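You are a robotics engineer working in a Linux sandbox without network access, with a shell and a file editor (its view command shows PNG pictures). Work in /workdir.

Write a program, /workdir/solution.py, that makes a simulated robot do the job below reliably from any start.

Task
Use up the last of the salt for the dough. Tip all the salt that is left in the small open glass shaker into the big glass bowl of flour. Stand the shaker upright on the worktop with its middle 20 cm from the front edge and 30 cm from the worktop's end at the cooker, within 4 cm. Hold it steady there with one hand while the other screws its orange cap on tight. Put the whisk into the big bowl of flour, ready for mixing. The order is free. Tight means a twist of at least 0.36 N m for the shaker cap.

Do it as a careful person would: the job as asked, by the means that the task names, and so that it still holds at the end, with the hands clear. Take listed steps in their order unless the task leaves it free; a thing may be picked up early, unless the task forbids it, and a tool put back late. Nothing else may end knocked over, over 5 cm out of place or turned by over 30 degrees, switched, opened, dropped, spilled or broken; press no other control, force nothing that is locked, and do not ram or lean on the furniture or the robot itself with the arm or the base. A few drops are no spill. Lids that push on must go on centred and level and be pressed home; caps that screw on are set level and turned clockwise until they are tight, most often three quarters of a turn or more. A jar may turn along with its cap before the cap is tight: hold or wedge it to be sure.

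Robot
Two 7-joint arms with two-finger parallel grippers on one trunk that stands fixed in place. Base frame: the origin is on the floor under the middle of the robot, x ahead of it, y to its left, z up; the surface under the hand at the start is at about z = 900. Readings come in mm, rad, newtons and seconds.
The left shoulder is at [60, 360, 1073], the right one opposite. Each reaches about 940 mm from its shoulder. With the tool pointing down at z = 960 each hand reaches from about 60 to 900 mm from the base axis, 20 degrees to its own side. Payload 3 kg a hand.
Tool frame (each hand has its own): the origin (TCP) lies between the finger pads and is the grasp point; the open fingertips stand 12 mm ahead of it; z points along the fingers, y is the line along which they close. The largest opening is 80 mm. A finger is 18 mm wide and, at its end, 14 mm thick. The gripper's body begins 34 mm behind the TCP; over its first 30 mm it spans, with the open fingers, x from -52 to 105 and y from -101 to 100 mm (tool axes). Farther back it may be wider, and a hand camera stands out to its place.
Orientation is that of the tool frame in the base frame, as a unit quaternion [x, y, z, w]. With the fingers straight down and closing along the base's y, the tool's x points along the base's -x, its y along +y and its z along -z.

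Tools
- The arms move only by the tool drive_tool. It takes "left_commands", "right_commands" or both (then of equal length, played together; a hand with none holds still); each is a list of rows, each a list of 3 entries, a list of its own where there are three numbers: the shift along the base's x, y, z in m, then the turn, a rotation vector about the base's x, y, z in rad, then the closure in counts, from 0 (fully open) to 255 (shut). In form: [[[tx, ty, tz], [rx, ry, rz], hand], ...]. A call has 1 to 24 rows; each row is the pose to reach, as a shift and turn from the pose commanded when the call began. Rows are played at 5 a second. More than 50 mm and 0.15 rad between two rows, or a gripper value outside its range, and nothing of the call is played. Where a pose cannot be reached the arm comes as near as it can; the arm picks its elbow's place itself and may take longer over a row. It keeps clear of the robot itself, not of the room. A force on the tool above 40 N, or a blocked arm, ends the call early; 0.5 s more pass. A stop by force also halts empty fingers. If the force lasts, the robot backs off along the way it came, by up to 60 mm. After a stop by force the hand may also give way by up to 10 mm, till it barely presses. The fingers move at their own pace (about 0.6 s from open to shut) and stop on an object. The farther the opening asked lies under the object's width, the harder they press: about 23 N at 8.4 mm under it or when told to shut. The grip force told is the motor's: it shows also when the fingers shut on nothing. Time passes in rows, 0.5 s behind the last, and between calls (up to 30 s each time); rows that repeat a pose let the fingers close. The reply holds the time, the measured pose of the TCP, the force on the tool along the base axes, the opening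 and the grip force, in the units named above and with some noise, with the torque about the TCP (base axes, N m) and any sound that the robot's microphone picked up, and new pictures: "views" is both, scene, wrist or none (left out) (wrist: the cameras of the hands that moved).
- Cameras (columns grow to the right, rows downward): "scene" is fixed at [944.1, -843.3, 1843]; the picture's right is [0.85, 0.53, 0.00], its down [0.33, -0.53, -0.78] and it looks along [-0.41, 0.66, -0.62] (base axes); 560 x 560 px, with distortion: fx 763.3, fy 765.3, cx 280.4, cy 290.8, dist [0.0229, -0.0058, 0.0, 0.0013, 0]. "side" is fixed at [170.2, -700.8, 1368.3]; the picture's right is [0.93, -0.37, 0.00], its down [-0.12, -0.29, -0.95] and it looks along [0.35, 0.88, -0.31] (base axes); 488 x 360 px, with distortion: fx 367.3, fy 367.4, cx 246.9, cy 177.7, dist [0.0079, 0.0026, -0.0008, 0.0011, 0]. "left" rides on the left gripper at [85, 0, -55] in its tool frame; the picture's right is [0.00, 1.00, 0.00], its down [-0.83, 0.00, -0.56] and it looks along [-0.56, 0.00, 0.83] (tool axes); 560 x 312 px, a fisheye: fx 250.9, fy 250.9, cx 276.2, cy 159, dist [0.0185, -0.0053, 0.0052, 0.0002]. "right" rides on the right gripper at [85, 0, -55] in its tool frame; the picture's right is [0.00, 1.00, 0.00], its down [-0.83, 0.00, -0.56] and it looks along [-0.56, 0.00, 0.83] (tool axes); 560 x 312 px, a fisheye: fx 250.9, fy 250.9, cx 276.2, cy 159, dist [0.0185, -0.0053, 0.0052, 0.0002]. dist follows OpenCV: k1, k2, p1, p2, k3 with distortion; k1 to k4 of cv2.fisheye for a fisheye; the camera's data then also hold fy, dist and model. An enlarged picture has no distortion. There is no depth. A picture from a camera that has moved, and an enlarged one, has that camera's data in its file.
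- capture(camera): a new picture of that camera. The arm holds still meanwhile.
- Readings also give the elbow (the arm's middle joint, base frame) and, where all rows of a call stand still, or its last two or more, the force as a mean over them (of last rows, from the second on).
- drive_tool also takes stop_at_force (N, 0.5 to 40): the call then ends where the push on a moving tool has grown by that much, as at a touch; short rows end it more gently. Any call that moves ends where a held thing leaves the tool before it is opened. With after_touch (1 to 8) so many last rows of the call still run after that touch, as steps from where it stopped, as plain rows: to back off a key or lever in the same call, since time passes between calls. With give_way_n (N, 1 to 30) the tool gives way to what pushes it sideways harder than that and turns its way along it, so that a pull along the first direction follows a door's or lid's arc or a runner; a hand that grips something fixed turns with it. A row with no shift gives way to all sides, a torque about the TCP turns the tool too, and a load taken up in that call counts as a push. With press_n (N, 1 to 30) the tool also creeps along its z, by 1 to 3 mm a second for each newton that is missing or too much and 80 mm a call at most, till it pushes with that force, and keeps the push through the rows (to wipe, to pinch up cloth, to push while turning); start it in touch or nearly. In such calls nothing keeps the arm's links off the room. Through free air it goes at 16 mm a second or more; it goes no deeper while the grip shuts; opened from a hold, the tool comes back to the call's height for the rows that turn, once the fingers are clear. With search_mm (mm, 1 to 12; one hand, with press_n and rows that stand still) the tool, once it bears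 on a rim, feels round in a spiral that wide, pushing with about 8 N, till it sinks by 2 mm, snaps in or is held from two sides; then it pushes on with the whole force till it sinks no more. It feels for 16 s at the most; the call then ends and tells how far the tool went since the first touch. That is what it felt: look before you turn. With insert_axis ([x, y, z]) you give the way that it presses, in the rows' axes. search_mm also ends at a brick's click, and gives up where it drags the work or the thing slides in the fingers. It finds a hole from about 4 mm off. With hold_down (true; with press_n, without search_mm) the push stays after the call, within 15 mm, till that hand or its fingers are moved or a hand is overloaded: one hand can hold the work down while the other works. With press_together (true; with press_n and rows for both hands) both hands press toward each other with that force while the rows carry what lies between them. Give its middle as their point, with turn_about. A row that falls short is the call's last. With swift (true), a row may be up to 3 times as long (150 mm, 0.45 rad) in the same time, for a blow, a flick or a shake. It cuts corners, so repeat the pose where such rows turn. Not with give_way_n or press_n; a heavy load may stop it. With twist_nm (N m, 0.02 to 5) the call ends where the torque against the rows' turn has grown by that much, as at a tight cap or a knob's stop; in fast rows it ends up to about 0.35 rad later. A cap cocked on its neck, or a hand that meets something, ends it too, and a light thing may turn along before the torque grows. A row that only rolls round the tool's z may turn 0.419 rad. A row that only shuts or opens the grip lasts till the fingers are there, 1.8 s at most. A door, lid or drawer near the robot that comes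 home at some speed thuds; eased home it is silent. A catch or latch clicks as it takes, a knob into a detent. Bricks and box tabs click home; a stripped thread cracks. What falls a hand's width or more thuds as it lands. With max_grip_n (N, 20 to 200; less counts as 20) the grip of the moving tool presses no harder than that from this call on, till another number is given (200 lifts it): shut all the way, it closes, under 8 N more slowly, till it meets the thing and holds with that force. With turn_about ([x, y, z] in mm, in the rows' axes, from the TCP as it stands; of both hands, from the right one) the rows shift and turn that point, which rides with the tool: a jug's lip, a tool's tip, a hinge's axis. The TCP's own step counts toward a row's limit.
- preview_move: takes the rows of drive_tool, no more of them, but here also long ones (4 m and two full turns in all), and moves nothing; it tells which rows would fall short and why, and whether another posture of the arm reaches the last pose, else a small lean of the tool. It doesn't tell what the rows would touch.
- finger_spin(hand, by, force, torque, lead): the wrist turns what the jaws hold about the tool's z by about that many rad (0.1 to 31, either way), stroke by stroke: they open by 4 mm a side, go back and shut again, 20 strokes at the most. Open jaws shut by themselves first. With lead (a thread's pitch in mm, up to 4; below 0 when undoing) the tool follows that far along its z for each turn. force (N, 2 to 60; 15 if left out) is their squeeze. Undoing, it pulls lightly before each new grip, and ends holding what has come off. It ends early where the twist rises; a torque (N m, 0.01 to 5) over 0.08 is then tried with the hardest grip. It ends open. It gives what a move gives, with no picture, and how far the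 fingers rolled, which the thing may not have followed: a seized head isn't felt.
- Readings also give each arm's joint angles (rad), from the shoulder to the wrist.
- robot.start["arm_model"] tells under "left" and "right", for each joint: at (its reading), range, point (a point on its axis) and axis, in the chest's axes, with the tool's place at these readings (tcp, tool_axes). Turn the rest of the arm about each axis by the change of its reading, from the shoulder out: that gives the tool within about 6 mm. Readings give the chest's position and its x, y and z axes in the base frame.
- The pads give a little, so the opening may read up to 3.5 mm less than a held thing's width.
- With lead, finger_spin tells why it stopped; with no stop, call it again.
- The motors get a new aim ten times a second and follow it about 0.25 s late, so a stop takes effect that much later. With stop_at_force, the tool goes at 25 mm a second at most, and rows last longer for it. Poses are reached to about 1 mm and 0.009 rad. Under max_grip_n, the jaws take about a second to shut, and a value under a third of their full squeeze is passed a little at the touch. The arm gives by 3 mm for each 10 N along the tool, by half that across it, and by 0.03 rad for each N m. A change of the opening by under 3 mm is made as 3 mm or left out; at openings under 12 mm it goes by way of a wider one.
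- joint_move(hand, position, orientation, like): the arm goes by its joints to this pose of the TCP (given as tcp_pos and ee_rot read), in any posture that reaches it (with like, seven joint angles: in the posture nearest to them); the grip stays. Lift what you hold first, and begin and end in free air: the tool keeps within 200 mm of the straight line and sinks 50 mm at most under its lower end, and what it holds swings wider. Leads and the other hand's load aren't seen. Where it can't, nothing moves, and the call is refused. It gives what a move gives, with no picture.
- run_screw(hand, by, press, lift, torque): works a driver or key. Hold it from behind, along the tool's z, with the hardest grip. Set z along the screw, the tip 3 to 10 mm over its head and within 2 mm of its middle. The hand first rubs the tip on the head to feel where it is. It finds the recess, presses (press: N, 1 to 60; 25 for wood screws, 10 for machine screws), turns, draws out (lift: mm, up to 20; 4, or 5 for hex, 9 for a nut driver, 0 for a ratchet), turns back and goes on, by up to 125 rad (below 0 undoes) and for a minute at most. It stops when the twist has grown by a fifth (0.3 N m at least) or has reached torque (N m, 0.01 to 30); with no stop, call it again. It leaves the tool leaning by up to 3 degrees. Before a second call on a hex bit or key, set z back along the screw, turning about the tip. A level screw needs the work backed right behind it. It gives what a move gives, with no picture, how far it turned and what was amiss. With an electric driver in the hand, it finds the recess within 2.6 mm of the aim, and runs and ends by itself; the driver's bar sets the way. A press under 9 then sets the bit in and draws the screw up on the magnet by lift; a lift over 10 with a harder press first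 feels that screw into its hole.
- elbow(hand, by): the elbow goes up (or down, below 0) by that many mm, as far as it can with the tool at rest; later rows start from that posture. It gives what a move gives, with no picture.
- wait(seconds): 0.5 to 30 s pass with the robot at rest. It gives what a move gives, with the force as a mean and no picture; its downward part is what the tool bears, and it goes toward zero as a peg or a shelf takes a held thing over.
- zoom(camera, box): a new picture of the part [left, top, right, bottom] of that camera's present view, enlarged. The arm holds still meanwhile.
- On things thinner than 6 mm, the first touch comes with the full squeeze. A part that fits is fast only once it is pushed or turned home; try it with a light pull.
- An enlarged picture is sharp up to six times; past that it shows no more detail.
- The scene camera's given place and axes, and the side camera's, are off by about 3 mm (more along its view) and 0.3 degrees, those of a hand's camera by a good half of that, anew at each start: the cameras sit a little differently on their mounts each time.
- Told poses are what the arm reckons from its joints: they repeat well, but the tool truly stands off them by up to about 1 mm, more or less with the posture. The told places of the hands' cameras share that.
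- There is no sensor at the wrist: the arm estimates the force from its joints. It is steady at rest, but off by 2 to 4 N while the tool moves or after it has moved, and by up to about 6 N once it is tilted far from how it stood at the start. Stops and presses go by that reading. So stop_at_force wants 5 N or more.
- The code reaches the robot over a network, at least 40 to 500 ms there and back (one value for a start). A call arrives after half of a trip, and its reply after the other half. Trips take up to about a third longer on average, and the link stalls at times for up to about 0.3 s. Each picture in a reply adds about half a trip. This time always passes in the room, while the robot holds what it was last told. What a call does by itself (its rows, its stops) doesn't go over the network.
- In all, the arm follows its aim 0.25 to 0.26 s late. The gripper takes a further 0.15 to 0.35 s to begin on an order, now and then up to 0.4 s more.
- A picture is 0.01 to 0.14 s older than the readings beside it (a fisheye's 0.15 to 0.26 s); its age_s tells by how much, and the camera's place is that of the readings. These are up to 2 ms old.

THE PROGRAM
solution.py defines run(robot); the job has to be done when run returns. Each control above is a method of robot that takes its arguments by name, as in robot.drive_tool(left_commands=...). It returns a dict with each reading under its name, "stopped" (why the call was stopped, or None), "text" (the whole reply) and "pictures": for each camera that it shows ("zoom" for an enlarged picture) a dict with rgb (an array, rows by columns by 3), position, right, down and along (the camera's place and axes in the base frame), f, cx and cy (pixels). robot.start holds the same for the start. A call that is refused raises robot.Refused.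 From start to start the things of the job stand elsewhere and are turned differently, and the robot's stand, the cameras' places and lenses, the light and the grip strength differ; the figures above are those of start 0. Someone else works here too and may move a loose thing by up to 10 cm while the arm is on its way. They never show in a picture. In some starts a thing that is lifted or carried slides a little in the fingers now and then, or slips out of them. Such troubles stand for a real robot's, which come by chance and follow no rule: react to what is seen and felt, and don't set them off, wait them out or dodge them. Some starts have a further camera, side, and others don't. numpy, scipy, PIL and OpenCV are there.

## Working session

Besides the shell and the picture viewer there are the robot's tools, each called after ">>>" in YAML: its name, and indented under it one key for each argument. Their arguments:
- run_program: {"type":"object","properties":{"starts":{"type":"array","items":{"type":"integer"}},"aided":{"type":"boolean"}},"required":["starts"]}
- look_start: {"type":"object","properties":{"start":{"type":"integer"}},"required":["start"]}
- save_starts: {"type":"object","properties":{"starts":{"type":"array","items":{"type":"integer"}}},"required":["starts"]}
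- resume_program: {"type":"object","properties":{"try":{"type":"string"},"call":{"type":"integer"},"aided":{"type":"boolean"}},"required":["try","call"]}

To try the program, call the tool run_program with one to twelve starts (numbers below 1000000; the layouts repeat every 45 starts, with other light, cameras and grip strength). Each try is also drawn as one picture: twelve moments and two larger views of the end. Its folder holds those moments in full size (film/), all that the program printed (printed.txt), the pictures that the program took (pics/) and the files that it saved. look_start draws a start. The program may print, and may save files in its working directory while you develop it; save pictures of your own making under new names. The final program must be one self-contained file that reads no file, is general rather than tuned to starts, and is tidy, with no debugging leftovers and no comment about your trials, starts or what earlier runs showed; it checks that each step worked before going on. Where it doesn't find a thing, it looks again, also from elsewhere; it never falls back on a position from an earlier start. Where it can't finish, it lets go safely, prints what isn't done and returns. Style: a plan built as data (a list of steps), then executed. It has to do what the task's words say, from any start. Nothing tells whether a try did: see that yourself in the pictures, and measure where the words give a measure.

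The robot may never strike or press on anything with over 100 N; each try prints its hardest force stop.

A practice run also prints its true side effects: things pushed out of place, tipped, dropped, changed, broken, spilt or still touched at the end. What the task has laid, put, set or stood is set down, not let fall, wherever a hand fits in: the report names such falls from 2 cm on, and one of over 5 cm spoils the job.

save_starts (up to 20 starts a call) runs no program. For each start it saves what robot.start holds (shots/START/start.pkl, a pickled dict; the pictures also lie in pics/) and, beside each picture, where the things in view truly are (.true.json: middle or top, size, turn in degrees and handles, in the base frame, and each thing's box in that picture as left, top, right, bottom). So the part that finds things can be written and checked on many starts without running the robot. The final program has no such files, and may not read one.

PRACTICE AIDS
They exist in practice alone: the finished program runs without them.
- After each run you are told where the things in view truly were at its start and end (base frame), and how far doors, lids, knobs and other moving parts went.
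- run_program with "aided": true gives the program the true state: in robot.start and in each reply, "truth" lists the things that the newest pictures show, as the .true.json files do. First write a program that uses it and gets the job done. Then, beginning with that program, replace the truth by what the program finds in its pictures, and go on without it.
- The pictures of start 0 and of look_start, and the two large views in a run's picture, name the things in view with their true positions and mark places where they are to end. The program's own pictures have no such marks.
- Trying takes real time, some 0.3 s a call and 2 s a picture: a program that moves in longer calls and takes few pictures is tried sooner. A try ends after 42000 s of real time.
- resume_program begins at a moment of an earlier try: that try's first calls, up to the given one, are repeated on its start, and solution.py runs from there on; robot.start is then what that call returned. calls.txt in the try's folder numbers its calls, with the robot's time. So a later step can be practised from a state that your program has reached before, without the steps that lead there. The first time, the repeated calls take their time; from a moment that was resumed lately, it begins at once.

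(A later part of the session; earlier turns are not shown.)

```bash
cd /workdir && sed -n 1,330p src/job.py
```

```text
HOLDER, CAPPER, WHISKER = "right", "left", "left"
Vantage = namedtuple("Vantage", "hand point dip")
PARKED = {"left": Vantage("left", (480, 330, 1375), 75), "right": Vantage("right", (430, -400, 1350), 75)}
VANTAGES = [Vantage("right", (498, -200, 1375), 75), Vantage("right", (580, -110, 1320), 90),
            Vantage("right", (600, -290, 1290), 90), Vantage("right", (400, -280, 1375), 75),
            Vantage("right", (480, -20, 1290), 75), PARKED["left"], Vantage("left", (560, 500, 1300), 75),
            Vantage("left", (580, 150, 1320), 90), Vantage("left", (420, 480, 1350), 75)]
TRANSIT, POUR_HEIGHT, LIFT, PLUMB = TOP + 310.0, RIM + 122.0, 40.0, 25.0
SIDE_REST = [[0, 0.5, 0, 1.8, 2.0, 1.3, 0.8]]
SHAKER_GRIP, CAP_GRIP, WHISK_GRIP = 42.5, 41.5, 23.0
SCREW_DIP, SCREW_OPENING, TWIST_MARGIN = 65 * DEG, 54.0, 0.14
WHISK_TILT = 28 * DEG

Sighting = namedtuple("Sighting", "point azimuth", defaults=[0.0])
Grasp = namedtuple("Grasp", "hand p R q slant")
Hold = namedtuple("Hold", "what p R width")


def above(p, height, slant):
    """A point on the way down to p. The way may slant in from the robot's side, but its last part is plumb."""
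    return p + [-slant * max(height - PLUMB, 0), 0, height]


def entry(p, R, slant=0.0):
    """The pose high over a place where an arm changes its posture."""
    return at(above(p, 240, slant) - 200 * R[:, 2], TRANSIT), R


def roomy(options, opening, obstacles, least):
    """The options (cost, p, R) that leave the hand room; the less room, the more they cost."""
    rooms = [(clearance(p, R, opening, obstacles), cost, p, R) for cost, p, R in options]
    return [(cost + 20 / room, p, R) for room, cost, p, R in rooms if room > least]


def cheapest_first(options):
    return [option[1:] for option in sorted(options, key=lambda option: option[0])]


class Job:
    """What is known of the things, and the actions that the plan is made of."""

    def __init__(self, robot):
        self.rig = Rig(robot)
        self.corner = self.place = self.bowl = self.shaker = self.whisk = None
        self.held_ring = self.held_cap = None
        self.holds, self.openings = {}, {hand: 80 for hand in PARKED}
        self.cap_is_on, self.setbacks = False, 0

    # Getting about

    def rise(self, hand):
        rig = self.rig
        p, R = rig.pose(hand)
        if p[2] < TRANSIT - 10:
            stopped = rig.play(hand, rig.line(hand, [(at(p, max(p[2], RIM + 60)), R), entry(p, R)], 35, 0.1))
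            if stopped or rig.pose(hand)[0][2] < RIM + 100:
                raise Trouble(f"the {hand} hand cannot rise")

    def overlook(self, vantage):
        rig, hand = self.rig, vantage.hand
        point, looking = np.array(vantage.point, float), tool_axes(np.pi, vantage.dip * DEG)
        p, R = rig.pose(hand)
        if np.linalg.norm(p - point) < 5:
            return
        self.rise(hand)
        if np.linalg.norm(turn_between(R, looking)) < 0.4:
            rig.play(hand, rig.line(hand, [(point, looking)], 48, 0.12))
        if np.linalg.norm(rig.pose(hand)[0] - point) > 30:
            rig.swing_to(hand, point, looking, rig.posture(hand, [(point, looking)]))

    def park(self, hand):
        self.overlook(PARKED[hand])

    def make_way(self, hand):
        """Park the other hand, unless it holds something."""
        other = "left" if hand == "right" else "right"
        if other not in self.holds:
            self.park(other)

    def enter(self, grasp):
        self.make_way(grasp.hand)
        self.rise(grasp.hand)
        self.rig.swing_to(grasp.hand, *entry(grasp.p, grasp.R, grasp.slant), grasp.q)

    def obstacles(self, *but):
        things = {"bowl": (self.bowl, BOWL_RADIUS, RIM), "shaker": (self.shaker, SHAKER_RADIUS, MOUTH + 7)}
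        return [Pillar(*thing) for name, thing in things.items() if name not in but and thing[0] is not None]

    def choose(self, what, hands, options, opening, obstacles, rests=None):
        """The best of the options that an arm can reach in some posture; at the end of its reach, on a slant."""
        options = [(cost + rank + 10 * slant, hand, p, R, slant) for cost, p, R in roomy(options, opening, obstacles, 4)
                   for rank, hand in enumerate(hands) for slant in (0.0, 0.5)]
        for hand, p, R, slant in cheapest_first(options):
            way = [(above(p, height, slant), R) for height in (130, 55, PLUMB, 0)]
            q = self.rig.posture(hand, [entry(p, R, slant)] + way, obstacles, rests)
            if q is not None and clearance(*way[1], 80, obstacles) > 4:
                return Grasp(hand, p, R, q, slant)
        raise Trouble(f"no hand can get at the {what}")

    def carry_pose(self, hand, options, opening, obstacles):
        """The best of the options that the arm can go to from its present posture."""
        for p, R in cheapest_first(roomy(options, opening, obstacles, 3)):
            if self.rig.arms[hand].follows(self.rig.joints(hand), [(p + UP * 60, R), (p, R)], obstacles):
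                return p, R
        raise Trouble(f"the {hand} hand cannot bring its load to its place")

    # Looking

    def search(self, what, sight, near):
        """Look for a thing from one vantage after another, beginning near to where it may be,
        and after a setback from another side than before."""
        vantages = sorted((v for v in VANTAGES if v.hand not in self.holds), key=lambda v: apart(v.point, near))
        first = self.setbacks % 3
        for vantage in vantages[first:] + vantages[:first]:
            self.make_way(vantage.hand)
            self.overlook(vantage)
            found = sight(vantage.hand, None)
            if found is not None:
                return found
        raise Trouble(f"the {what} was not found")

    def region(self, expected, reach=130):
        if expected is None:
            return self.corner - 20, self.corner + [640, 1400, 0]
        return expected.point - reach, expected.point + reach

    def sight_corner(self, hand, _):
        return find_corner(self.rig.look(hand))

    def sight_bowl(self, hand, _=None):
        found = find_bowl(self.rig.look(hand), self.corner, self.corner + [500, 1000, 0])
        if found is not None:
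            self.bowl = found
        return found

    def watch_bowl(self):
        """Look at the bowl again with a hand that is high up, in case someone has moved it."""
        for hand in PARKED:
            if self.rig.pose(hand)[0][2] > TRANSIT + 50 and self.sight_bowl(hand) is not None:
                return

    def sight_round(self, hand, expected, candidates, fit):
        """Enlarge each likely place, the expected one first, until the thing's outline fits there."""
        def guesses():
            if expected is not None:
                yield expected.point
            yield from candidates(self.rig.look(hand), *self.region(expected))

        for guess in guesses():
            eye = self.rig.camera(hand).position
            if apart(guess, self.bowl) > BOWL_RADIUS and apart(guess, eye) < 1.2 * (eye[2] - guess[2]):
                view = self.rig.zoom(hand, guess, 50)
                for better in candidates(view, guess - 55, guess + 55)[:2]:
                    found = fit(view, better)
                    if found is not None:
                        return Sighting(found)
        return None

    def sight_shaker(self, hand, expected):
        found = self.sight_round(hand, expected, ring_candidates, fit_standing_shaker)
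        self.shaker = None if found is None else found.point
        return found

    def sight_cap(self, hand, expected, top=TOP + CAP_HEIGHT):
        return self.sight_round(hand, expected, functools.partial(cap_candidates, top=top), fit_lone_cap)

    def sight_whisk(self, hand, expected):
        view = self.rig.look(hand)
        found = find_whisk(view, *self.region(None)) if expected is None else refind_whisk(view, *expected)
        if found is None:
            return None
        middle, azimuth = found
        self.whisk = Sighting(middle + 10 * heading(azimuth), azimuth)
        return self.whisk

    # Taking and putting

    def pick(self, what, sight, near, plan, opening, width, heights):
        """Find a thing and close a hand on it from above, looking again on the way down in case it has moved."""
        rig, seen = self.rig, None
        for _ in range(4):
            seen = seen or self.search(what, sight, near)
            self.watch_bowl()
            hand, p, R, _, slant = grasp = plan(seen)
            self.enter(grasp)
            self.release(hand, 80)
            for height in heights:
                rig.move(hand, above(p, height, slant), R)
                before, seen = seen, sight(hand, seen)
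                if seen is None:
                    break
                swing = (seen.azimuth - before.azimuth + np.pi) % (2 * np.pi) - np.pi
                if apart(seen.point, before.point) > 15 or abs(swing) > 0.2:
                    break
                p, R = seen.point + turn(UP * swing) @ (p - before.point), turn(UP * swing) @ R
            else:
                self.release(hand, opening)
                way = [(above(p, height, slant), R) for height in (heights[-1] - 10, PLUMB, 0)]
                rig.travel(hand, way, step=5, stop_at_force=7)
                self.close_on(hand, what, width)
                return hand
            near = before.point
        raise Trouble(f"the {what} does not stay where it is seen")

    def close_on(self, hand, what, width, force=200):
        if abs(self.rig.grip(hand, 0, max_grip_n=force) - width) > 5:
            raise Trouble(f"the fingers did not close on the {what}")
        self.holds[hand] = Hold(what, *self.rig.pose(hand), self.rig.width(hand))

    def check_hold(self, hand):
        hold = self.holds[hand]
        if abs(self.rig.width(hand) - hold.width) > 3:
            raise Trouble(f"the {hold.what} has slipped in the fingers")

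    def carry(self, hand, waypoints, step=22.0, swing=0.1):
        self.rig.travel(hand, waypoints, step, swing)
        self.check_hold(hand)

    def release(self, hand, opening=None):
        """Open the fingers, by default as far as they were before they closed."""
        self.openings[hand] = opening or self.openings[hand]
        self.rig.grip(hand, self.openings[hand])
        self.holds.pop(hand, None)

    def set_down(self, hand, p):
        """Lower what the hand holds until it stands; the hand is then at p, unless the thing has slid."""
        rig = self.rig
        for _ in range(4):
            before = rig.pose(hand)[0][2]
            if before < p[2] + 6 or not rig.feel(hand, p + UP * 4, 5, step=5):
                rig.feel(hand, p - UP * 6, 5, step=1.5)
            height = rig.pose(hand)[0][2]
            if height < p[2] + 8 or height > before - 2:
                return

    def round_the_bowl(self, start, end):
        """Points on a way between two places that keeps a carried shaker and the fingers off the bowl."""
        least = min(BOWL_RADIUS + 100, apart(start, self.bowl), apart(end, self.bowl))
        middle = at(self.bowl, end[2])
        return [middle + unit(p - middle) * max(least, apart(p, middle)) for p in np.linspace(start, end, 7)[1:]]

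    # The worktop and the bowl

    def survey(self):
        self.corner, azimuth = self.search("worktop's corner", self.sight_corner, (500, -300))
        self.place = self.corner + PLACE_FROM_FRONT * heading(azimuth) + PLACE_FROM_END * heading(azimuth + np.pi / 2)
        self.search("bowl", self.sight_bowl, PARKED["left"].point)

    def stand_point(self):
        """Where to stand the shaker: in its place, a little to the side away from the bowl if that is close."""
        shift = np.clip(BOWL_RADIUS + 110 - apart(self.place, self.bowl), 0, 15)
        return self.place + unit(self.place - self.bowl) * shift

    # The shaker

    def plan_shaker_pick(self, seen):
        options = []
        for cost, dip in zip((0, 0.35, 0.55, 0.8, 1, 1, 1.2), np.array([90, 70, 55, 45, 85, 80, 35]) * DEG):
            z = MOUTH - (28 - 18 * np.cos(dip)) / np.sin(dip)
            options += [(cost + 0.2 * np.cos(azimuth - 2.5), at(seen.point, z), tool_axes(azimuth, dip))
                        for azimuth in np.arange(-180, 180, 7.5) * DEG]
        return self.choose("shaker", ("right", "left"), options, 70, self.obstacles("shaker"))

    def way_to_place(self, hand):
        """Poses that carry the held shaker round the bowl to its place, or as far toward it as that hand gets."""
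        arm, q, obstacles = self.rig.arms[hand], self.rig.joints(hand), self.obstacles("shaker")
        p, R = self.rig.pose(hand)
        options = [(10 * k + abs(swing), stop, turn(UP * swing) @ R)
                   for k, stop in enumerate(self.round_the_bowl(p, at(self.stand_point(), p[2]))[::-1])
                   for swing in np.arange(-165, 166, 15) * DEG]
        for stop, swung in cheapest_first(roomy(options, 70, obstacles, 3)):
            points, swing = self.round_the_bowl(p, stop), turn_between(R, swung)
            way = [(point + UP * LIFT, turn(swing * k / len(points)) @ R) for k, point in enumerate(points, 1)]
            if (arm.follows(q, [(stop + UP * 60, swung), (stop, swung)], obstacles)
                    and min(clearance(*pose, 45, obstacles) for pose in way) > 5
                    and arm.follows(q, way, obstacles, slack=15)):
                return way
        raise Trouble(f"the {hand} hand cannot bring the shaker to its place")

    def shift_shaker(self):
        rig = self.rig
        near = self.corner + [320, 380, 0] if self.shaker is None else self.shaker
        hand = self.pick("shaker", self.sight_shaker, near, self.plan_shaker_pick, 70, SHAKER_GRIP, (130, 55))
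        self.watch_bowl()
        way = self.way_to_place(hand)
        self.carry(hand, [(self.holds[hand].p + UP * LIFT, None)], step=15)
        rig.travel(hand, way, step=22, swing=0.1)
        self.set_down(hand, way[-1][0] - UP * LIFT)
        self.release(hand)
        self.shaker = at(way[-1][0], MOUTH)
        self.rise(hand)

    def bring_shaker(self):
        """Move the shaker to its place, where there is room to take it from the side."""
        for _ in range(4):
            if self.cap_is_on or (self.shaker is not None and apart(self.shaker, self.stand_point()) < 12):
                return
            self.shift_shaker()
        raise Trouble("the shaker does not get to its place")

    def hold_shaker(self, height=57.0, dip=4 * DEG):
        """Close the holding hand round the standing shaker from the side."""
        rig = self.rig
        options = [(abs(azimuth - 100) / 30, at(self.shaker, TOP + height), tool_axes(azimuth * DEG, dip))
                   for azimuth in range(60, 106, 5)]
        grasp = self.choose("shaker", [HOLDER], options, 80, self.obstacles("shaker"), SIDE_REST)
        p, R = grasp.p, grasp.R
        back = -75 * unit(at(R[:, 2], 0))
        self.enter(grasp)
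        self.release(HOLDER, 80)
        rig.move(HOLDER, p + back + UP * 100, R)
        sight = self.sight_capped_shaker if self.cap_is_on else self.sight_shaker
        seen = sight(HOLDER, Sighting(self.shaker))
        if seen is None or apart(seen.point, p) > 15:
            raise Trouble("the shaker is no longer in its place")
        p = at(seen.point, p[2])
        rig.move(HOLDER, p + back + UP * 25, R)
        rig.travel(HOLDER, [(p + back, R), (p, R)], step=5, stop_at_force=9)
        self.close_on(HOLDER, "shaker", SHAKER_GRIP)

    def ring_in_hand(self, middle, axis):
        """The middle and the axis of the shaker's mouth in the holding hand's frame, from a guess at them."""
        p, R = self.rig.pose(HOLDER)
        view = self.rig.zoom(HOLDER, p + R @ middle, 40)
        for slide in (0, 8, 16):
            found = fit_ring(view, p + R @ (middle - slide * axis), R @ axis, R[:, 1])
            if found is not None:
                return (found[0] - p) @ R, found[1] @ R
```

```bash
cd /workdir && sed -n 330,648p src/job.py
```

```text
                return (found[0] - p) @ R, found[1] @ R
        raise Trouble("the shaker is not seen in the hand")

    def lift_shaker(self):
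        self.hold_shaker(63.0, 8 * DEG)
        p, R = self.rig.pose(HOLDER)
        self.held_ring = self.ring_in_hand((at(p, MOUTH) - p) @ R, UP @ R)
        self.carry(HOLDER, [(at(p, POUR_HEIGHT), R)])
        mouth, axis = self.ring_in_hand(*self.held_ring)
        if np.linalg.norm(mouth - self.held_ring[0]) > 12 or axis @ self.held_ring[1] < np.cos(12 * DEG):
            raise Trouble("the shaker has slid in the fingers")

    def tipping_poses(self):
        """Poses that roll the shaker over sideways with its mouth above the middle of the bowl."""
        for azimuth in np.array([75, 60, 90, 45]) * DEG:
            R = tool_axes(azimuth, 4 * DEG)
            over = at(self.bowl - 32 * heading(azimuth + np.pi / 2), POUR_HEIGHT)
            poses = [(over, turn(-R[:, 2] * roll * DEG) @ R) for roll in (0, 85, 170)]
            if self.rig.arms[HOLDER].follows(self.rig.joints(HOLDER), poses):
                return poses
        raise Trouble("the hand cannot tip the shaker over the bowl")

    def pour(self):
        for _ in range(3):
            bowl, poses = self.bowl, self.tipping_poses()
            self.carry(HOLDER, poses[:1])
            if self.sight_bowl(CAPPER) is not None and apart(self.bowl, bowl) < 20:
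                break
        else:
            raise Trouble("the bowl is not seen under the shaker")
        self.rig.travel(HOLDER, poses[1:], swing=0.08)
        self.rig.call("wait", seconds=1.5)
        self.carry(HOLDER, poses[1::-1], swing=0.14)

    def stand_shaker(self):
        hold = self.holds[HOLDER]
        self.carry(HOLDER, [(at(self.stand_point(), POUR_HEIGHT), hold.R)])
        mouth, axis = self.ring_in_hand(*self.held_ring)
        R = turn(np.cross(hold.R @ axis, hold.R @ self.held_ring[1])) @ hold.R
        target = at(self.stand_point(), hold.p[2]) + hold.R @ self.held_ring[0] - R @ mouth
        self.carry(HOLDER, [(at(target, POUR_HEIGHT), R), (target + UP * 30, R)])
        self.set_down(HOLDER, target)
        self.release(HOLDER)
        self.shaker = at(self.stand_point(), MOUTH)
        self.withdraw_holder()

    def withdraw_holder(self):
        p, R = self.rig.pose(HOLDER)
        back = -75 * unit(at(R[:, 2], 0))
        self.rig.travel(HOLDER, [(p + UP * 2 + back, R), (p + back + UP * 100, R)], step=20)

    def check_empty(self):
        if self.sight_shaker(HOLDER, Sighting(self.shaker)) is None:
            raise Trouble("the shaker is not standing where it was put")
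        if graininess(self.rig.zoom(HOLDER, at(self.shaker, TOP + 20), 35), self.shaker) > 2.0:
            raise Trouble("there is still salt in the shaker")

    # The cap

    def plan_cap_pick(self, seen):
        options = [(slant / 8 + abs(azimuth - 20) / 90, at(seen.point, TOP + 15 + slant / 15),
                    tool_axes(azimuth * DEG, (90 - slant) * DEG))
                   for slant in (25, 30, 35, 40) for azimuth in range(-60, 116, 5)]
        return self.choose("cap", [CAPPER], options, 58, self.obstacles())

    def cap_in_hand(self, top, axis, may_tilt):
        """The middle of the cap's top and its axis in the capping hand's frame, from a guess at them."""
        p, R = self.rig.pose(CAPPER)
        view = self.rig.zoom(CAPPER, p, 38)
        found = fit_cap(view, p + R @ top, R @ axis, R[:, 1] if may_tilt else None)
        if found is None:
            raise Trouble("the cap is not seen in the hand")
        return (found[0] - p) @ R, found[1] @ R

    def take_cap(self):
        if self.cap_is_on:
            return
        self.pick("cap", self.sight_cap, self.place - [100, 0, 0], self.plan_cap_pick, 58, CAP_GRIP, (140, 45))
        p, R = self.rig.pose(CAPPER)
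        self.held_cap = self.cap_in_hand((at(p, TOP + CAP_HEIGHT) - p) @ R, UP @ R, False)
        aside = self.shaker + 130 * heading(155 * DEG)
        self.carry(CAPPER, [(at(p, RIM + 70), R)])
        self.carry(CAPPER, [(at(aside, RIM + 70), swung_to(R, -55 * DEG))], swing=0.13)

    def screw_obstacles(self):
        return self.obstacles("shaker") + [OtherHand(*self.rig.pose(HOLDER), self.rig.width(HOLDER))]

    def aim_cap(self):
        """Look at the held cap and the mouth from just beside it: the hand's pose with the cap level on the rim."""
        rig, hold = self.rig, self.holds[CAPPER]
        seated = at(self.shaker, hold.p[2] + SHAKER_HEIGHT - CAP_OVERLAP)
        options = [(abs(azimuth + 55) / 10, seated, swung_to(hold.R, azimuth * DEG)) for azimuth in range(-100, -20, 5)]
        _, R = self.carry_pose(CAPPER, options, SCREW_OPENING, self.screw_obstacles())
        peek = at(self.shaker - 48 * unit(at(R[:, 2], 0)), MOUTH + 45)
        self.carry(CAPPER, [(at(peek, rig.pose(CAPPER)[0][2]), R), (peek, R), (peek, R)])
        top, axis = self.cap_in_hand(*self.held_cap, True)
        mouth = fit_mouth(rig.zoom(CAPPER, self.shaker, 32), self.shaker)
        if mouth is None:
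            raise Trouble("the shaker's mouth is not seen from the capping hand")
        self.shaker = mouth
        R = rig.pose(CAPPER)[1]
        tilt = np.cross(R @ axis, UP)
        if np.linalg.norm(tilt) > 8 * DEG or np.linalg.norm(top - self.held_cap[0]) > 8:
            raise Trouble("the cap has slid in the fingers")
        if np.linalg.norm(tilt) > 3 * DEG:
            R = turn(tilt) @ R
        slide = (hold.R @ self.held_cap[0] - R @ top)[2]
        return at(self.shaker - R @ (top - axis * CAP_HEIGHT), hold.p[2] + SHAKER_HEIGHT + slide), R

    def set_cap(self):
        rig = self.rig
        if self.cap_is_on:
            return self.return_to_cap()
        on_rim, R = self.aim_cap()
        seated = on_rim - UP * CAP_OVERLAP
        self.carry(CAPPER, [(at(on_rim, rig.pose(CAPPER)[0][2]), R), (on_rim + UP * 7, R)], step=12)
        rig.move(CAPPER, on_rim + UP * 6, R)
        rig.feel(CAPPER, seated - UP * 0.5, 5, step=1.5)
        if rig.pose(CAPPER)[0][2] > seated[2] + 5:
            rig.play(CAPPER, [rig.pose(CAPPER)] * 6, press_n=8, search_mm=4, insert_axis=[0, 0, -1])
        if rig.pose(CAPPER)[0][2] > seated[2] + 5:
            raise Trouble("the cap did not go down over the neck")
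        self.cap_is_on = True
        ahead = unit(at(R[:, 2], 0))
        by_capper = rig.pose(CAPPER)[0] + ((self.shaker - on_rim) @ ahead) * ahead
        self.shaker = at((by_capper + rig.pose(HOLDER)[0]) / 2, MOUTH)
        self.release(CAPPER, SCREW_OPENING)

    def sight_capped_shaker(self, hand, expected):
        found = self.sight_cap(hand, Sighting(at(expected.point, CAPPED_TOP)), CAPPED_TOP)
        if found is not None:
            self.shaker = at(found.point, MOUTH)
        return found

    def return_to_cap(self):
        """Bring the open capping hand down round the cap that already sits on the held shaker."""
        p = at(self.rig.pose(HOLDER)[0], MOUTH + 2)
        options = [(0, p, tool_axes(azimuth * DEG, SCREW_DIP)) for azimuth in range(-80, -30, 5)]
        grasp = self.choose("cap", [CAPPER], options, SCREW_OPENING, self.screw_obstacles())
        self.enter(grasp)
        self.release(CAPPER, SCREW_OPENING)
        self.rig.travel(CAPPER, [(p + UP * 130, grasp.R), (p + UP * 30, grasp.R)])
        self.rig.move(CAPPER, p, step=5, stop_at_force=7)
        self.shaker = at(p, MOUTH)

    def stroke_range(self, p):
        """The widest span of azimuths through which the capping hand can turn on the cap."""
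        arm, obstacles, q, runs = self.rig.arms[CAPPER], self.screw_obstacles(), self.rig.joints(CAPPER), [[]]
        for azimuth in np.arange(-10, -100, -3) * DEG:
            R = tool_axes(azimuth, SCREW_DIP)
            if clearance(p, R, SCREW_OPENING, obstacles) > 3.5 and arm.follows(q, [(p, R)]):
                runs[-1].append(azimuth)
            else:
                runs.append([])
        run = max(runs, key=len)
        if len(run) < 6:
            raise Trouble("there is no room to turn the cap")
        return run[0], max(run[-1], run[0] - 48 * DEG)

    def stroke(self, p, first, last, swing, **options):
        """Grip the cap, turn it between two azimuths and let go. Returns whether it was stopped on the way,
        and the twist that both wrists bore at its end."""
        rig = self.rig
        rig.move(CAPPER, p, tool_axes(first, SCREW_DIP), step=10, swing=0.14)
        self.close_on(CAPPER, "cap", CAP_GRIP, force=25)
        stopped = rig.play(CAPPER, rig.line(CAPPER, [(p, tool_axes(last, SCREW_DIP))], 10, swing), **options)
        loaded = rig.twist(CAPPER) - rig.twist(HOLDER)
        self.release(CAPPER)
        return bool(stopped), (loaded - rig.twist(CAPPER) + rig.twist(HOLDER)) / 2

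    def screw_cap(self):
        """Turn the cap stroke by stroke; once it resists, short strokes tighten it and measure the twist."""
        p = at(self.shaker, MOUTH + 2)
        first, last = self.stroke_range(p)
        snug = False
        for _ in range(int(4 * np.pi / (first - last))):
            if snug:
                stopped, twist = self.stroke(p, first, first - 17 * DEG, 0.04)
                if twist > TIGHT_NM + TWIST_MARGIN:
                    return
            else:
                stopped, twist = self.stroke(p, first, last, 0.08, twist_nm=0.55)
            snug = stopped or twist > 0.25
        raise Trouble("the cap does not come tight")

    def leave_shaker(self):
        rig = self.rig
        rig.move(CAPPER, rig.pose(CAPPER)[0] + UP * 110, step=20)
        self.release(CAPPER, 80)
        self.release(HOLDER)
        self.withdraw_holder()
        self.park(HOLDER)

    def check_cap(self):
        seen = self.sight_capped_shaker(CAPPER, Sighting(self.shaker))
        if seen is None or apart(seen.point, self.place) > PLACE_TOLERANCE - 8:
            raise Trouble("the capped shaker is not seen in its place")

    # The whisk

    def plan_whisk_pick(self, seen):
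        options = [(cost + abs(shift) / 8 + abs(skew) / 3, at(seen.point + shift * heading(seen.azimuth), TOP + 15),
                    tool_axes(seen.azimuth + flip + skew * DEG, 90 * DEG))
                   for cost, flip in ((0, np.pi), (2, 0))
                   for shift in (0, 15, 30, -15, -30) for skew in range(-36, 37, 12)]
        return self.choose("whisk", [WHISKER], options, 55, self.obstacles())

    def take_whisk(self):
        self.pick("whisk", self.sight_whisk, PARKED[WHISKER].point, self.plan_whisk_pick, 55, WHISK_GRIP, (220, 90))

    def lift_whisk(self):
        """Lift the whisk and see that it has not turned; a second look, lower down, has the worktop behind it."""
        p, gripped = self.holds[WHISKER].p, self.rig.look(WHISKER)
        for height in (RIM + 70, TOP + 105):
            self.carry(WHISKER, [(at(p, height), None)])
            if kept_outline(gripped, self.rig.look(WHISKER)) > 0.5:
                return self.carry(WHISKER, [(at(p, RIM + 70), None)])
        raise Trouble("the whisk has turned in the fingers")

    def lay_whisk(self):
        """Lay the whisk with its wires in the flour and its handle on the rim."""
        rig, hand = self.rig, WHISKER
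        _, p, R, _ = self.holds[hand]
        lying = R[:, 0] * np.sign(R[:, 0] @ heading(self.whisk.azimuth))
        inward = (p - self.whisk.point) @ lying
        reach, height = 100 - inward * np.cos(WHISK_TILT), RIM + 6 - inward * np.sin(WHISK_TILT)
        tilted = turn(np.cross(UP, lying) * WHISK_TILT) @ R
        options = [(-heading(-110 * DEG) @ swing @ lying, at(self.bowl - reach * swing @ lying, height), swing @ tilted)
                   for swing in (turn(UP * angle * DEG) for angle in range(-160, 161, 10))]
        end, tilted = self.carry_pose(hand, options, 45, self.obstacles("bowl"))
        way = unit(at(self.bowl - end, 0))
        level = turn(-np.cross(UP, way) * WHISK_TILT) @ tilted
        self.carry(hand, [(at(end - 60 * way, RIM + 100), level)], step=25)
        self.search("bowl", self.sight_bowl, PARKED[HOLDER].point)
        end = at(self.bowl - reach * way, height)
        self.carry(hand, [(at(end, RIM + 100), level), (end + UP * 40, tilted)], step=15, swing=0.08)
        rig.feel(hand, end, 5)
        self.release(hand, 45)
        p, R = rig.pose(hand)
        rig.move(hand, p - 70 * R[:, 2], step=20)

    def check_whisk(self):
        def sight(hand, _):
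            return True if handle_in_bowl(self.rig.look(hand), self.bowl) > 0.65 else None

        self.search("whisk's handle on the bowl's rim", sight, self.bowl + [0, 250, 0])

    # Giving up

    def bring_back(self, hand):
        """Take what the hand carries back over the place where it was picked up; with nothing lifted, it leaves."""
        here, hold = self.rig.pose(hand)[0], self.holds.get(hand)
        if hold is None or self.rig.width(hand) < 10 or np.linalg.norm(here - hold.p) < 5:
            self.leave(hand)
        elif apart(here, hold.p) > 10:
            high = max(here[2], RIM + 150)
            upright = [(at(here, high), hold.R)] if hold.what == "shaker" else []
            way = [(at(here, high), None)] + upright + [(at(hold.p, high), None)]
            self.rig.play(hand, self.rig.line(hand, way, 22, 0.1))

    def put_back(self, hand):
        if hand in self.holds:
            here, hold = self.rig.pose(hand)[0], self.holds[hand]
            if self.rig.width(hand) > 10:
                self.rig.move(hand, at(hold.p, min(here[2], RIM + 70)), hold.R, step=22)
                self.set_down(hand, hold.p)
            self.leave(hand)

    def leave(self, hand):
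        self.release(hand)
        p, R = self.rig.pose(hand)
        if R[2, 2] > -0.5 and p[2] < RIM + 30:
            self.withdraw_holder()
        self.park(hand)

    def let_go(self):
        """Put back whatever is held and take the hands away, the upper one first."""
        for action, hand in ((self.bring_back, CAPPER), (self.bring_back, HOLDER),
                             (self.put_back, HOLDER), (self.put_back, CAPPER)):
            try:
                action(hand)
            except Trouble as trouble:
                print(f"While letting go: {trouble}.")


Step = namedtuple("Step", "goal needs actions")
SURVEY = Step("find the worktop's corner and the bowl", None, [Job.survey])
SALT = Step("tip the salt into the bowl", SURVEY,
            [Job.bring_shaker, Job.lift_shaker, Job.pour, Job.stand_shaker, Job.check_empty])
CAP = Step("stand the shaker in its place and screw its cap on", SALT,
           [Job.bring_shaker, Job.take_cap, Job.hold_shaker, Job.set_cap, Job.screw_cap, Job.leave_shaker,
            Job.check_cap])
WHISK = Step("put the whisk into the bowl", SURVEY, [Job.take_whisk, Job.lift_whisk, Job.lay_whisk, Job.check_whisk])
PLAN = [SURVEY, SALT, CAP, WHISK]


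def attempt(job, step, tries=8):
    """Carry out a step. After trouble, or a fit that breaks down, put things back and begin it again."""
    for setbacks in range(tries):
        job.setbacks = setbacks
        try:
            if job.holds:
                raise Trouble("a hand is not free")
            for action in step.actions:
                action(job)
            return True
        except (Trouble, ValueError) as trouble:
            print(f"While trying to {step.goal}: {trouble}.")
            job.let_go()
    return False


def run(robot):
    job, done = Job(robot), []
    for step in PLAN:
        if (step.needs is None or step.needs in done) and attempt(job, step):
            done.append(step)
    for step in PLAN:
        print(f"{'Done' if step in done else 'NOT done'}: {step.goal}.")
```

View /workdir/runs/034_start39/film.png

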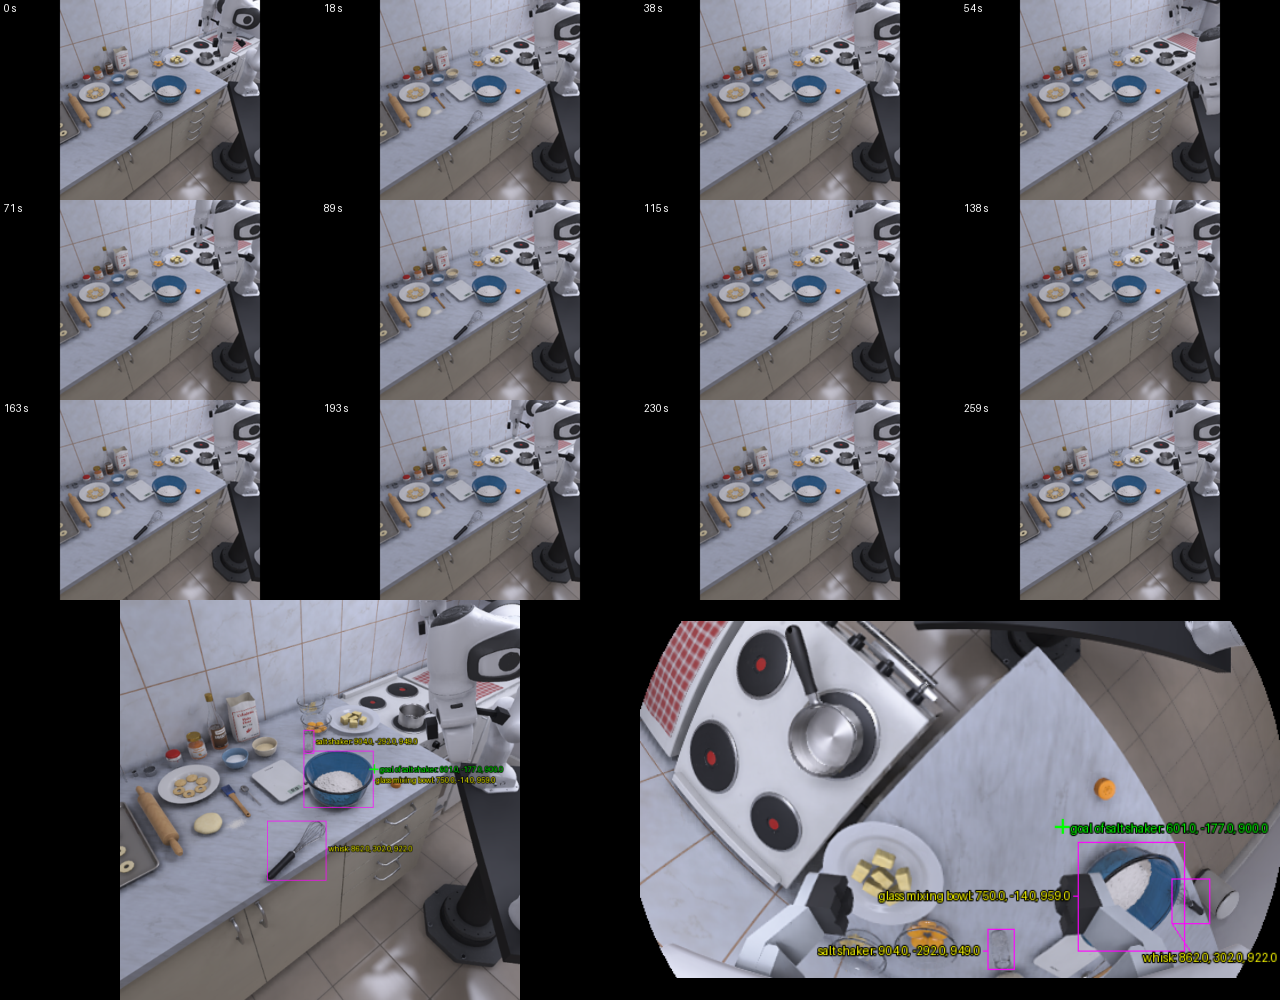

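>>> save_starts:
  starts: [30,31,32,33,34,35,36,37,38,39,40,41,42,43,44,84,129]

```text
shots/30: start.pkl, pics/000_scene.true.json, pics/000_right.true.json, pics/000_left.true.json, pics/000_side.true.json
shots/31: start.pkl, pics/000_scene.true.json, pics/000_right.true.json, pics/000_left.true.json, pics/000_side.true.json
shots/32: start.pkl, pics/000_scene.true.json, pics/000_right.true.json, pics/000_left.true.json, pics/000_side.true.json
shots/33: start.pkl, pics/000_scene.true.json, pics/000_right.true.json, pics/000_left.true.json, pics/000_side.true.json
shots/34: start.pkl, pics/000_scene.true.json, pics/000_right.true.json, pics/000_left.true.json, pics/000_side.true.json
shots/35: start.pkl, pics/000_scene.true.json, pics/000_right.true.json, pics/000_left.true.json, pics/000_side.true.json
shots/36: start.pkl, pics/000_scene.true.json, pics/000_right.true.json, pics/000_left.true.json, pics/000_side.true.json
shots/37: start.pkl, pics/000_scene.true.json, pics/000_right.true.json, pics/000_left.true.json, pics/000_side.true.json
shots/38: start.pkl, pics/000_scene.true.json, pics/000_right.true.json, pics/000_left.true.json, pics/000_side.true.json
shots/39: start.pkl, pics/000_scene.true.json, pics/000_right.true.json, pics/000_left.true.json, pics/000_side.true.json
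shots/40: start.pkl, pics/000_scene.true.json, pics/000_right.true.json, pics/000_left.true.json, pics/000_side.true.json
shots/41: start.pkl, pics/000_scene.true.json, pics/000_right.true.json, pics/000_left.true.json, pics/000_side.true.json
shots/42: start.pkl, pics/000_scene.true.json, pics/000_right.true.json, pics/000_left.true.json, pics/000_side.true.json
shots/43: start.pkl, pics/000_scene.true.json, pics/000_right.true.json, pics/000_left.true.json, pics/000_side.true.json
shots/44: start.pkl, pics/000_scene.true.json, pics/000_right.true.json, pics/000_left.true.json, pics/000_side.true.json
shots/84: start.pkl, pics/000_scene.true.json, pics/000_right.true.json, pics/000_left.true.json, pics/000_side.true.json
shots/129: start.pkl, pics/000_scene.true.json, pics/000_right.true.json, pics/000_left.true.json, pics/000_side.true.json
```

```bash
cd /workdir && cat dry.py off.py t_wh.py t_cover.py mk.sh sm2.sh; ls runs/034_start39/pics | wc -l; head -30 runs/034_start39/calls.txt | cut -c1-200
```

```text
"""Kinematics-only dry run of the whole job over random layouts."""
import sys,os
os.environ['OMP_NUM_THREADS']='1'; os.environ['OPENBLAS_NUM_THREADS']='1'
exec(open('off.py').read())
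exec(open('src/job.py').read())
cv2.setNumThreads(1)
st=pickle.load(open('shots/27/start.pkl','rb'))
def best(arm,p,R,q):
    r=arm.solve(p,R,q)
    if r is not None: return r
    keep=[]; f=arm.forward
    arm.forward=lambda q:(keep.append(np.array(q)),f(q))[1]
    arm.solve(p,R,q,margin=0.02,slack=1e4); del arm.forward
    return keep[-1]
class Fake:
    class Refused(Exception): pass
    def __init__(s):
        s.start=dict(st); s.arms={h:Arm(st['arm_model'][h],st['chest position'],st['chest axes']) for h in('left','right')}
        s.q={h:np.array(st[h+'_joint angles']) for h in s.arms}; s.w={h:80. for h in s.arms}; s.want=None; s.short=0
    def reply(s):
        d={'stopped':None}
        for h in s.arms:
            p,R=s.arms[h].forward(s.q[h])[:2]
            d.update({h+'_tcp_pos':p,h+'_ee_rot':Rotation.from_matrix(R).as_quat(),h+'_joint angles':s.q[h],h+'_grip_width':s.w[h],h+'_wrist_torque':[0,0,0]})
        return d
    def capture(s,camera): return dict(s.reply(),pictures=st['pictures'])
    def wait(s,**k): return s.reply()
    def joint_move(s,hand,position,orientation,like):
        s.q[hand]=np.array(like); return s.reply()
    def drive_tool(s,left_commands=None,right_commands=None,**k):
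        h='left' if left_commands else 'right'; rows=left_commands or right_commands
        arm=s.arms[h]; p0,R0=arm.forward(s.q[h])[:2]
        for t,w,c in rows:
            p,R=p0+np.array(t)*1000,turn(w)@R0
            s.q[h]=best(arm,p,R,s.q[h])
            e=np.linalg.norm(arm.forward(s.q[h])[0]-p)
            if s.bowl is not None:
                g=Pillar(s.bowl,BOWL_RADIUS,RIM); d=g.distance(arm.forearm(s.q[h]))-ARM_RADIUS
                if d<s.near[0]: s.near=(round(d),h,s.action)
                if s.action not in ('lay_whisk','check_whisk'):
                    d=g.distance(hand_points(*arm.forward(s.q[h])[:2],s.w[h]))
                    if d<s.hnear[0]: s.hnear=(round(d),h,s.action)
            if p[2]<1150 and e>s.short: s.short=e; s.where=(h,np.round(p),s.action)
        s.w[h]=80*(1-c/255) if c<255 else (s.want or s.w[h])
        s.want=None
        return s.reply()
class Dry(Job):
    def sight_corner(s,h,_): return s.L['corner'],0.
    def sight_bowl(s,h,_=None): s.bowl=s.L['bowl']+np.r_[s.rng.normal(0,1.5,2),0]; return s.bowl
    def sight_shaker(s,h,e):
        s.shaker=s.L['shaker'] if e is None else e.point; return Sighting(s.shaker)
    def sight_cap(s,h,e,top=0): return Sighting(s.L['cap']) if e is None else e
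    def sight_whisk(s,h,e): s.whisk=s.L['whisk']; return s.whisk
    def close_on(s,h,what,width,force=200): s.rig.robot.want=width; Job.close_on(s,h,what,width,force)
    def ring_in_hand(s,m,a): return m,a
    def cap_in_hand(s,t,a,m): return t,a
    def check_empty(s): pass
    def shift_shaker(s):
        Job.shift_shaker(s); s.L0=getattr(s,'L0',0)+1; s.L=dict(s.L,shaker=s.shaker)
        if s.L0>1: s.notes.append('hop')
    def check_whisk(s): pass
    def stroke(s,*a,**k): Job.stroke(s,*a,**k); return False,0.6
    def choose(s,what,*a):
        g=Job.choose(s,what,*a)
        if g.slant: s.notes.append(f'slant {what}')
        if os.environ.get('V') and g.R[2,2]<-0.5 and what!='cap': s.notes.append(f"{g.hand[0]}{np.degrees(np.arctan2(g.R[0,1],-g.R[1,1])):.0f}/{np.degrees(np.arctan2(-g.R[2,2],g.R[2,0])):.0f} room {clearance(g.p,g.R,a[2],a[3]):.0f}" if what=='shaker' else f"skew {np.degrees(np.arcsin(g.R[:,1]@heading(s.whisk.azimuth))):.0f} shift {(g.p-s.whisk.point)@heading(s.whisk.azimuth):.0f}")
        return g
Rig.zoom=lambda *a:None; Rig.look=lambda *a:None
fit_mouth=lambda v,c:c; kept_outline=lambda a,b:1
def seg(p,a,b):
    t=np.clip((p-a)[:2]@(b-a)[:2]/((b-a)[:2]@(b-a)[:2]),0,1); return apart(p,a+t*(b-a))
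def layout(rng,wild):
    c=np.array([rng.choice([350,400,400,450]),rng.choice([-500,-450,-450,-400]),900.])
    while 1:
        b=c+([190,520,0] if rng.random()<.4 else [rng.uniform(90,190),rng.uniform(480,600),0])
        break
    while 1:
        s=c+[rng.uniform(260,525),rng.uniform(230,540),98]
        if apart(s,b)>190 and s[0]<945: break
    cap=c+[80,300,21.5]
    while wild:
        cap=c+[80,300,21.5]+rng.uniform(0,100)*heading(rng.uniform(0,6.3))
        if cap[0]>c[0]+25 and apart(cap,b)>175 and apart(cap,s)>70: break
    while 1:
        m=c+[rng.uniform(40,230),rng.uniform(730,1000),14]; az=rng.uniform(-np.pi,np.pi)
        a,e=m-136*heading(az),m+110*heading(az)
        if seg(b,a,e)>160 and (wild or apart(m-69*heading(az),b)>215) and min(a[0],e[0])>c[0]-30: break
    return dict(corner=c,bowl=b,shaker=s,cap=cap,whisk=Sighting(m-69*heading(az),az))
def one(seed,wild,L=None):
    rng=np.random.default_rng(seed); L=L or layout(rng,wild); rb=Fake(); job=Dry(rb); job.L,job.rng,job.notes=L,rng,[]
    rb.action='';rb.where=None; rb.bowl=L['bowl']; rb.near=rb.hnear=(999,); t0=time.time()
    for step in PLAN:
        try:
            for a in step.actions: rb.action=a.__name__; getattr(job,a.__name__)()
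        except Trouble as t:
            job.notes.append(f'FAIL {a.__name__}: {t}'); rb.action='let_go'; job.let_go()
    if rb.near[0]<0: job.notes.append(f'ARM {rb.near}')
    if rb.hnear[0]<2: job.notes.append(f'HAND {rb.hnear}')
    if time.time()-t0>20: job.notes.append(f'{time.time()-t0:.0f}s')
    if rb.short>4: job.notes.append(f'short {rb.short:.0f} {rb.where}')
    r=lambda v:np.round(v[:2]).astype(int).tolist()
    print(seed,job.notes or 'ok','| c',r(L['corner']),'b',r(L['bowl']),'s',r(L['shaker']),'cap',r(L['cap']),'w',r(L['whisk'].point),round(np.degrees(L['whisk'].azimuth)),flush=True)
if __name__=='__main__':
    for seed in range(int(sys.argv[1]),int(sys.argv[2])): one(seed,len(sys.argv)>3)
import pickle,glob,json,time,re,sys,os
from PIL import Image
for f in ['const','core','view','see','body','rig']: exec(open(f'/workdir/src/{f}.py').read())
np.set_printoptions(precision=2,suppress=True,linewidth=220)
def pic(path):
    d=json.load(open(path[:-4]+'.json')); d['rgb']=np.array(Image.open(path).convert('RGB')); return d
MOUNT=np.array([[0,1,0],[-.829,0,-.559],[-.559,0,.829]])
def load(path,width,ref=None):
    d=pic(path); v=View(d); r=View(pic(ref)) if ref else v
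    R=Rotation.from_matrix(r.axes.T@MOUNT).as_matrix(); p=r.position-R@[85,0,-55]
    for part in hand_parts(round(width)): v.hide(part@R.T+p)
    v.p,v.R=p,R
    return v
def tinted(v): return np.uint8(v.rgb*np.where(v.clear[...,None],1,[1,0.6,0.6]))
def dots(im,v,P,c=(0,255,0)):
    for u in v.project(np.reshape(P,(-1,3)))[0]: cv2.circle(im,(int(round(u[0]*8)),int(round(u[1]*8))),8,c,-1,cv2.LINE_AA,3)
    return im
def saved(path):
    d=pickle.load(open(path,'rb')); v=View(d['picture']); v.d=d
    for h,(p,R) in d['poses'].items():
        for part in hand_parts(round(d['widths'][h])): v.hide(part@R.T+p)
    if 'clear' in d: v.clear=np.uint8(d['clear'])
    v.T={t['name']:t for t in d['truth'] or []}
    return v
import dry
from dry import *
Ls={}
for s in range(30):
    T={}
    for f in glob.glob(f'shots/{s}/pics/*.true.json'):
        for t in json.load(open(f))['things']: T[t['name']]=t
    b=at(T['glass mixing bowl']['centre'],900); w=at(T['whisk']['centre'],914); az=T['whisk']['yaw']*DEG
    c=at(np.array(T['worktop front']['top'][:2])-[125,750],900)
    L=dict(corner=c,bowl=b,shaker=at(T['salt shaker']['centre'],998),cap=c+[80,300,21.5],whisk=Sighting(w-69*heading(az),az))
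    print(s,'seg',round(seg(b,w-136*heading(az),w+136*heading(az))),'handle',round(apart(L['whisk'].point,b)),'mid',round(apart(w,b)),end=' ')
    one(s,False,L)
import os; os.environ['OMP_NUM_THREADS']='1'; os.environ['OPENBLAS_NUM_THREADS']='1'
exec(open('off.py').read())
exec(open('src/job.py').read())
st=pickle.load(open('shots/27/start.pkl','rb'))
rig=Rig.__new__(Rig); rig.now=dict(st); rig.arms={h:Arm(st['arm_model'][h],st['chest position'],st['chest axes']) for h in('left','right')}
job=Job.__new__(Job); job.rig=rig; job.bowl=np.array([float(sys.argv[1]),float(sys.argv[2]),900]); job.shaker=None
ys=np.arange(-260,161,60)
print('    ',''.join(f'{y:>11}' for y in ys))
for x in np.arange(*map(int,sys.argv[3:6])):
    row=''
    for y in ys:
        if apart((x,y),job.bowl)<160: row+=f'{"bowl":>11}'; continue
        t=time.time()
        try:
            g=job.plan_shaker_pick(Sighting(np.array([x,y,998.])))
            R=g.R; az=np.degrees(np.arctan2(R[0,1],-R[1,1])); dip=np.degrees(np.arctan2(-R[2,2],R[2,0]))
            row+=f'{g.hand[0]}{az:.0f}/{dip:.0f}{"s" if g.slant else ""}'.rjust(11)
        except Trouble: row+=f'{"--":>11}'
    print(x,row,flush=True)
#!/bin/bash
cd /workdir
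cat src/const.py src/core.py src/view.py src/see.py src/body.py src/rig.py src/job.py > solution.py
[ "$1" = final ] || cat src/dev.py $1 >> solution.py
python3 -c "import solution" && wc -l solution.py
#!/bin/bash
for d in /workdir/runs/$1_start*; do echo -n "${d##*/}: "; grep -E 'SOUND|GRAIN after|^CAP|KEPT|HANDLE|press_n|stroke True|sight_.* None|While|NOT' $d/log.txt | sed -E 's/.*press_n.*/SEARCH/; s/stroke True False/tw/; s/CAP \[.*\] //; s/(\.[0-9]{2})[0-9]+/\1/; s/ +-> sight_//; s/While trying to [^:]*:/!!/; s/GRAIN after/gr/' | cut -c1-90 | tr '\n' ';'; echo; done
156
1 0.2 s capture
2 0.6 s capture
3 2.8 s drive_tool
4 4.7 s drive_tool
5 5.0 s capture
6 7.1 s drive_tool
7 7.3 s capture
8 9.8 s drive_tool
9 10.0 s capture
10 12.7 s drive_tool
11 12.9 s capture
12 14.9 s drive_tool
13 15.1 s capture
14 18.4 s drive_tool
15 20.4 s drive_tool
16 20.6 s capture
17 23.1 s drive_tool
18 23.3 s capture
19 25.6 s drive_tool
20 25.8 s capture
21 28.1 s drive_tool
22 28.3 s capture
23 30.0 s drive_tool
24 32.0 s drive_tool
25 33.3 s drive_tool
26 35.4 s drive_tool
27 35.7 s capture
28 38.0 s drive_tool
29 38.2 s capture
30 40.9 s drive_tool
```

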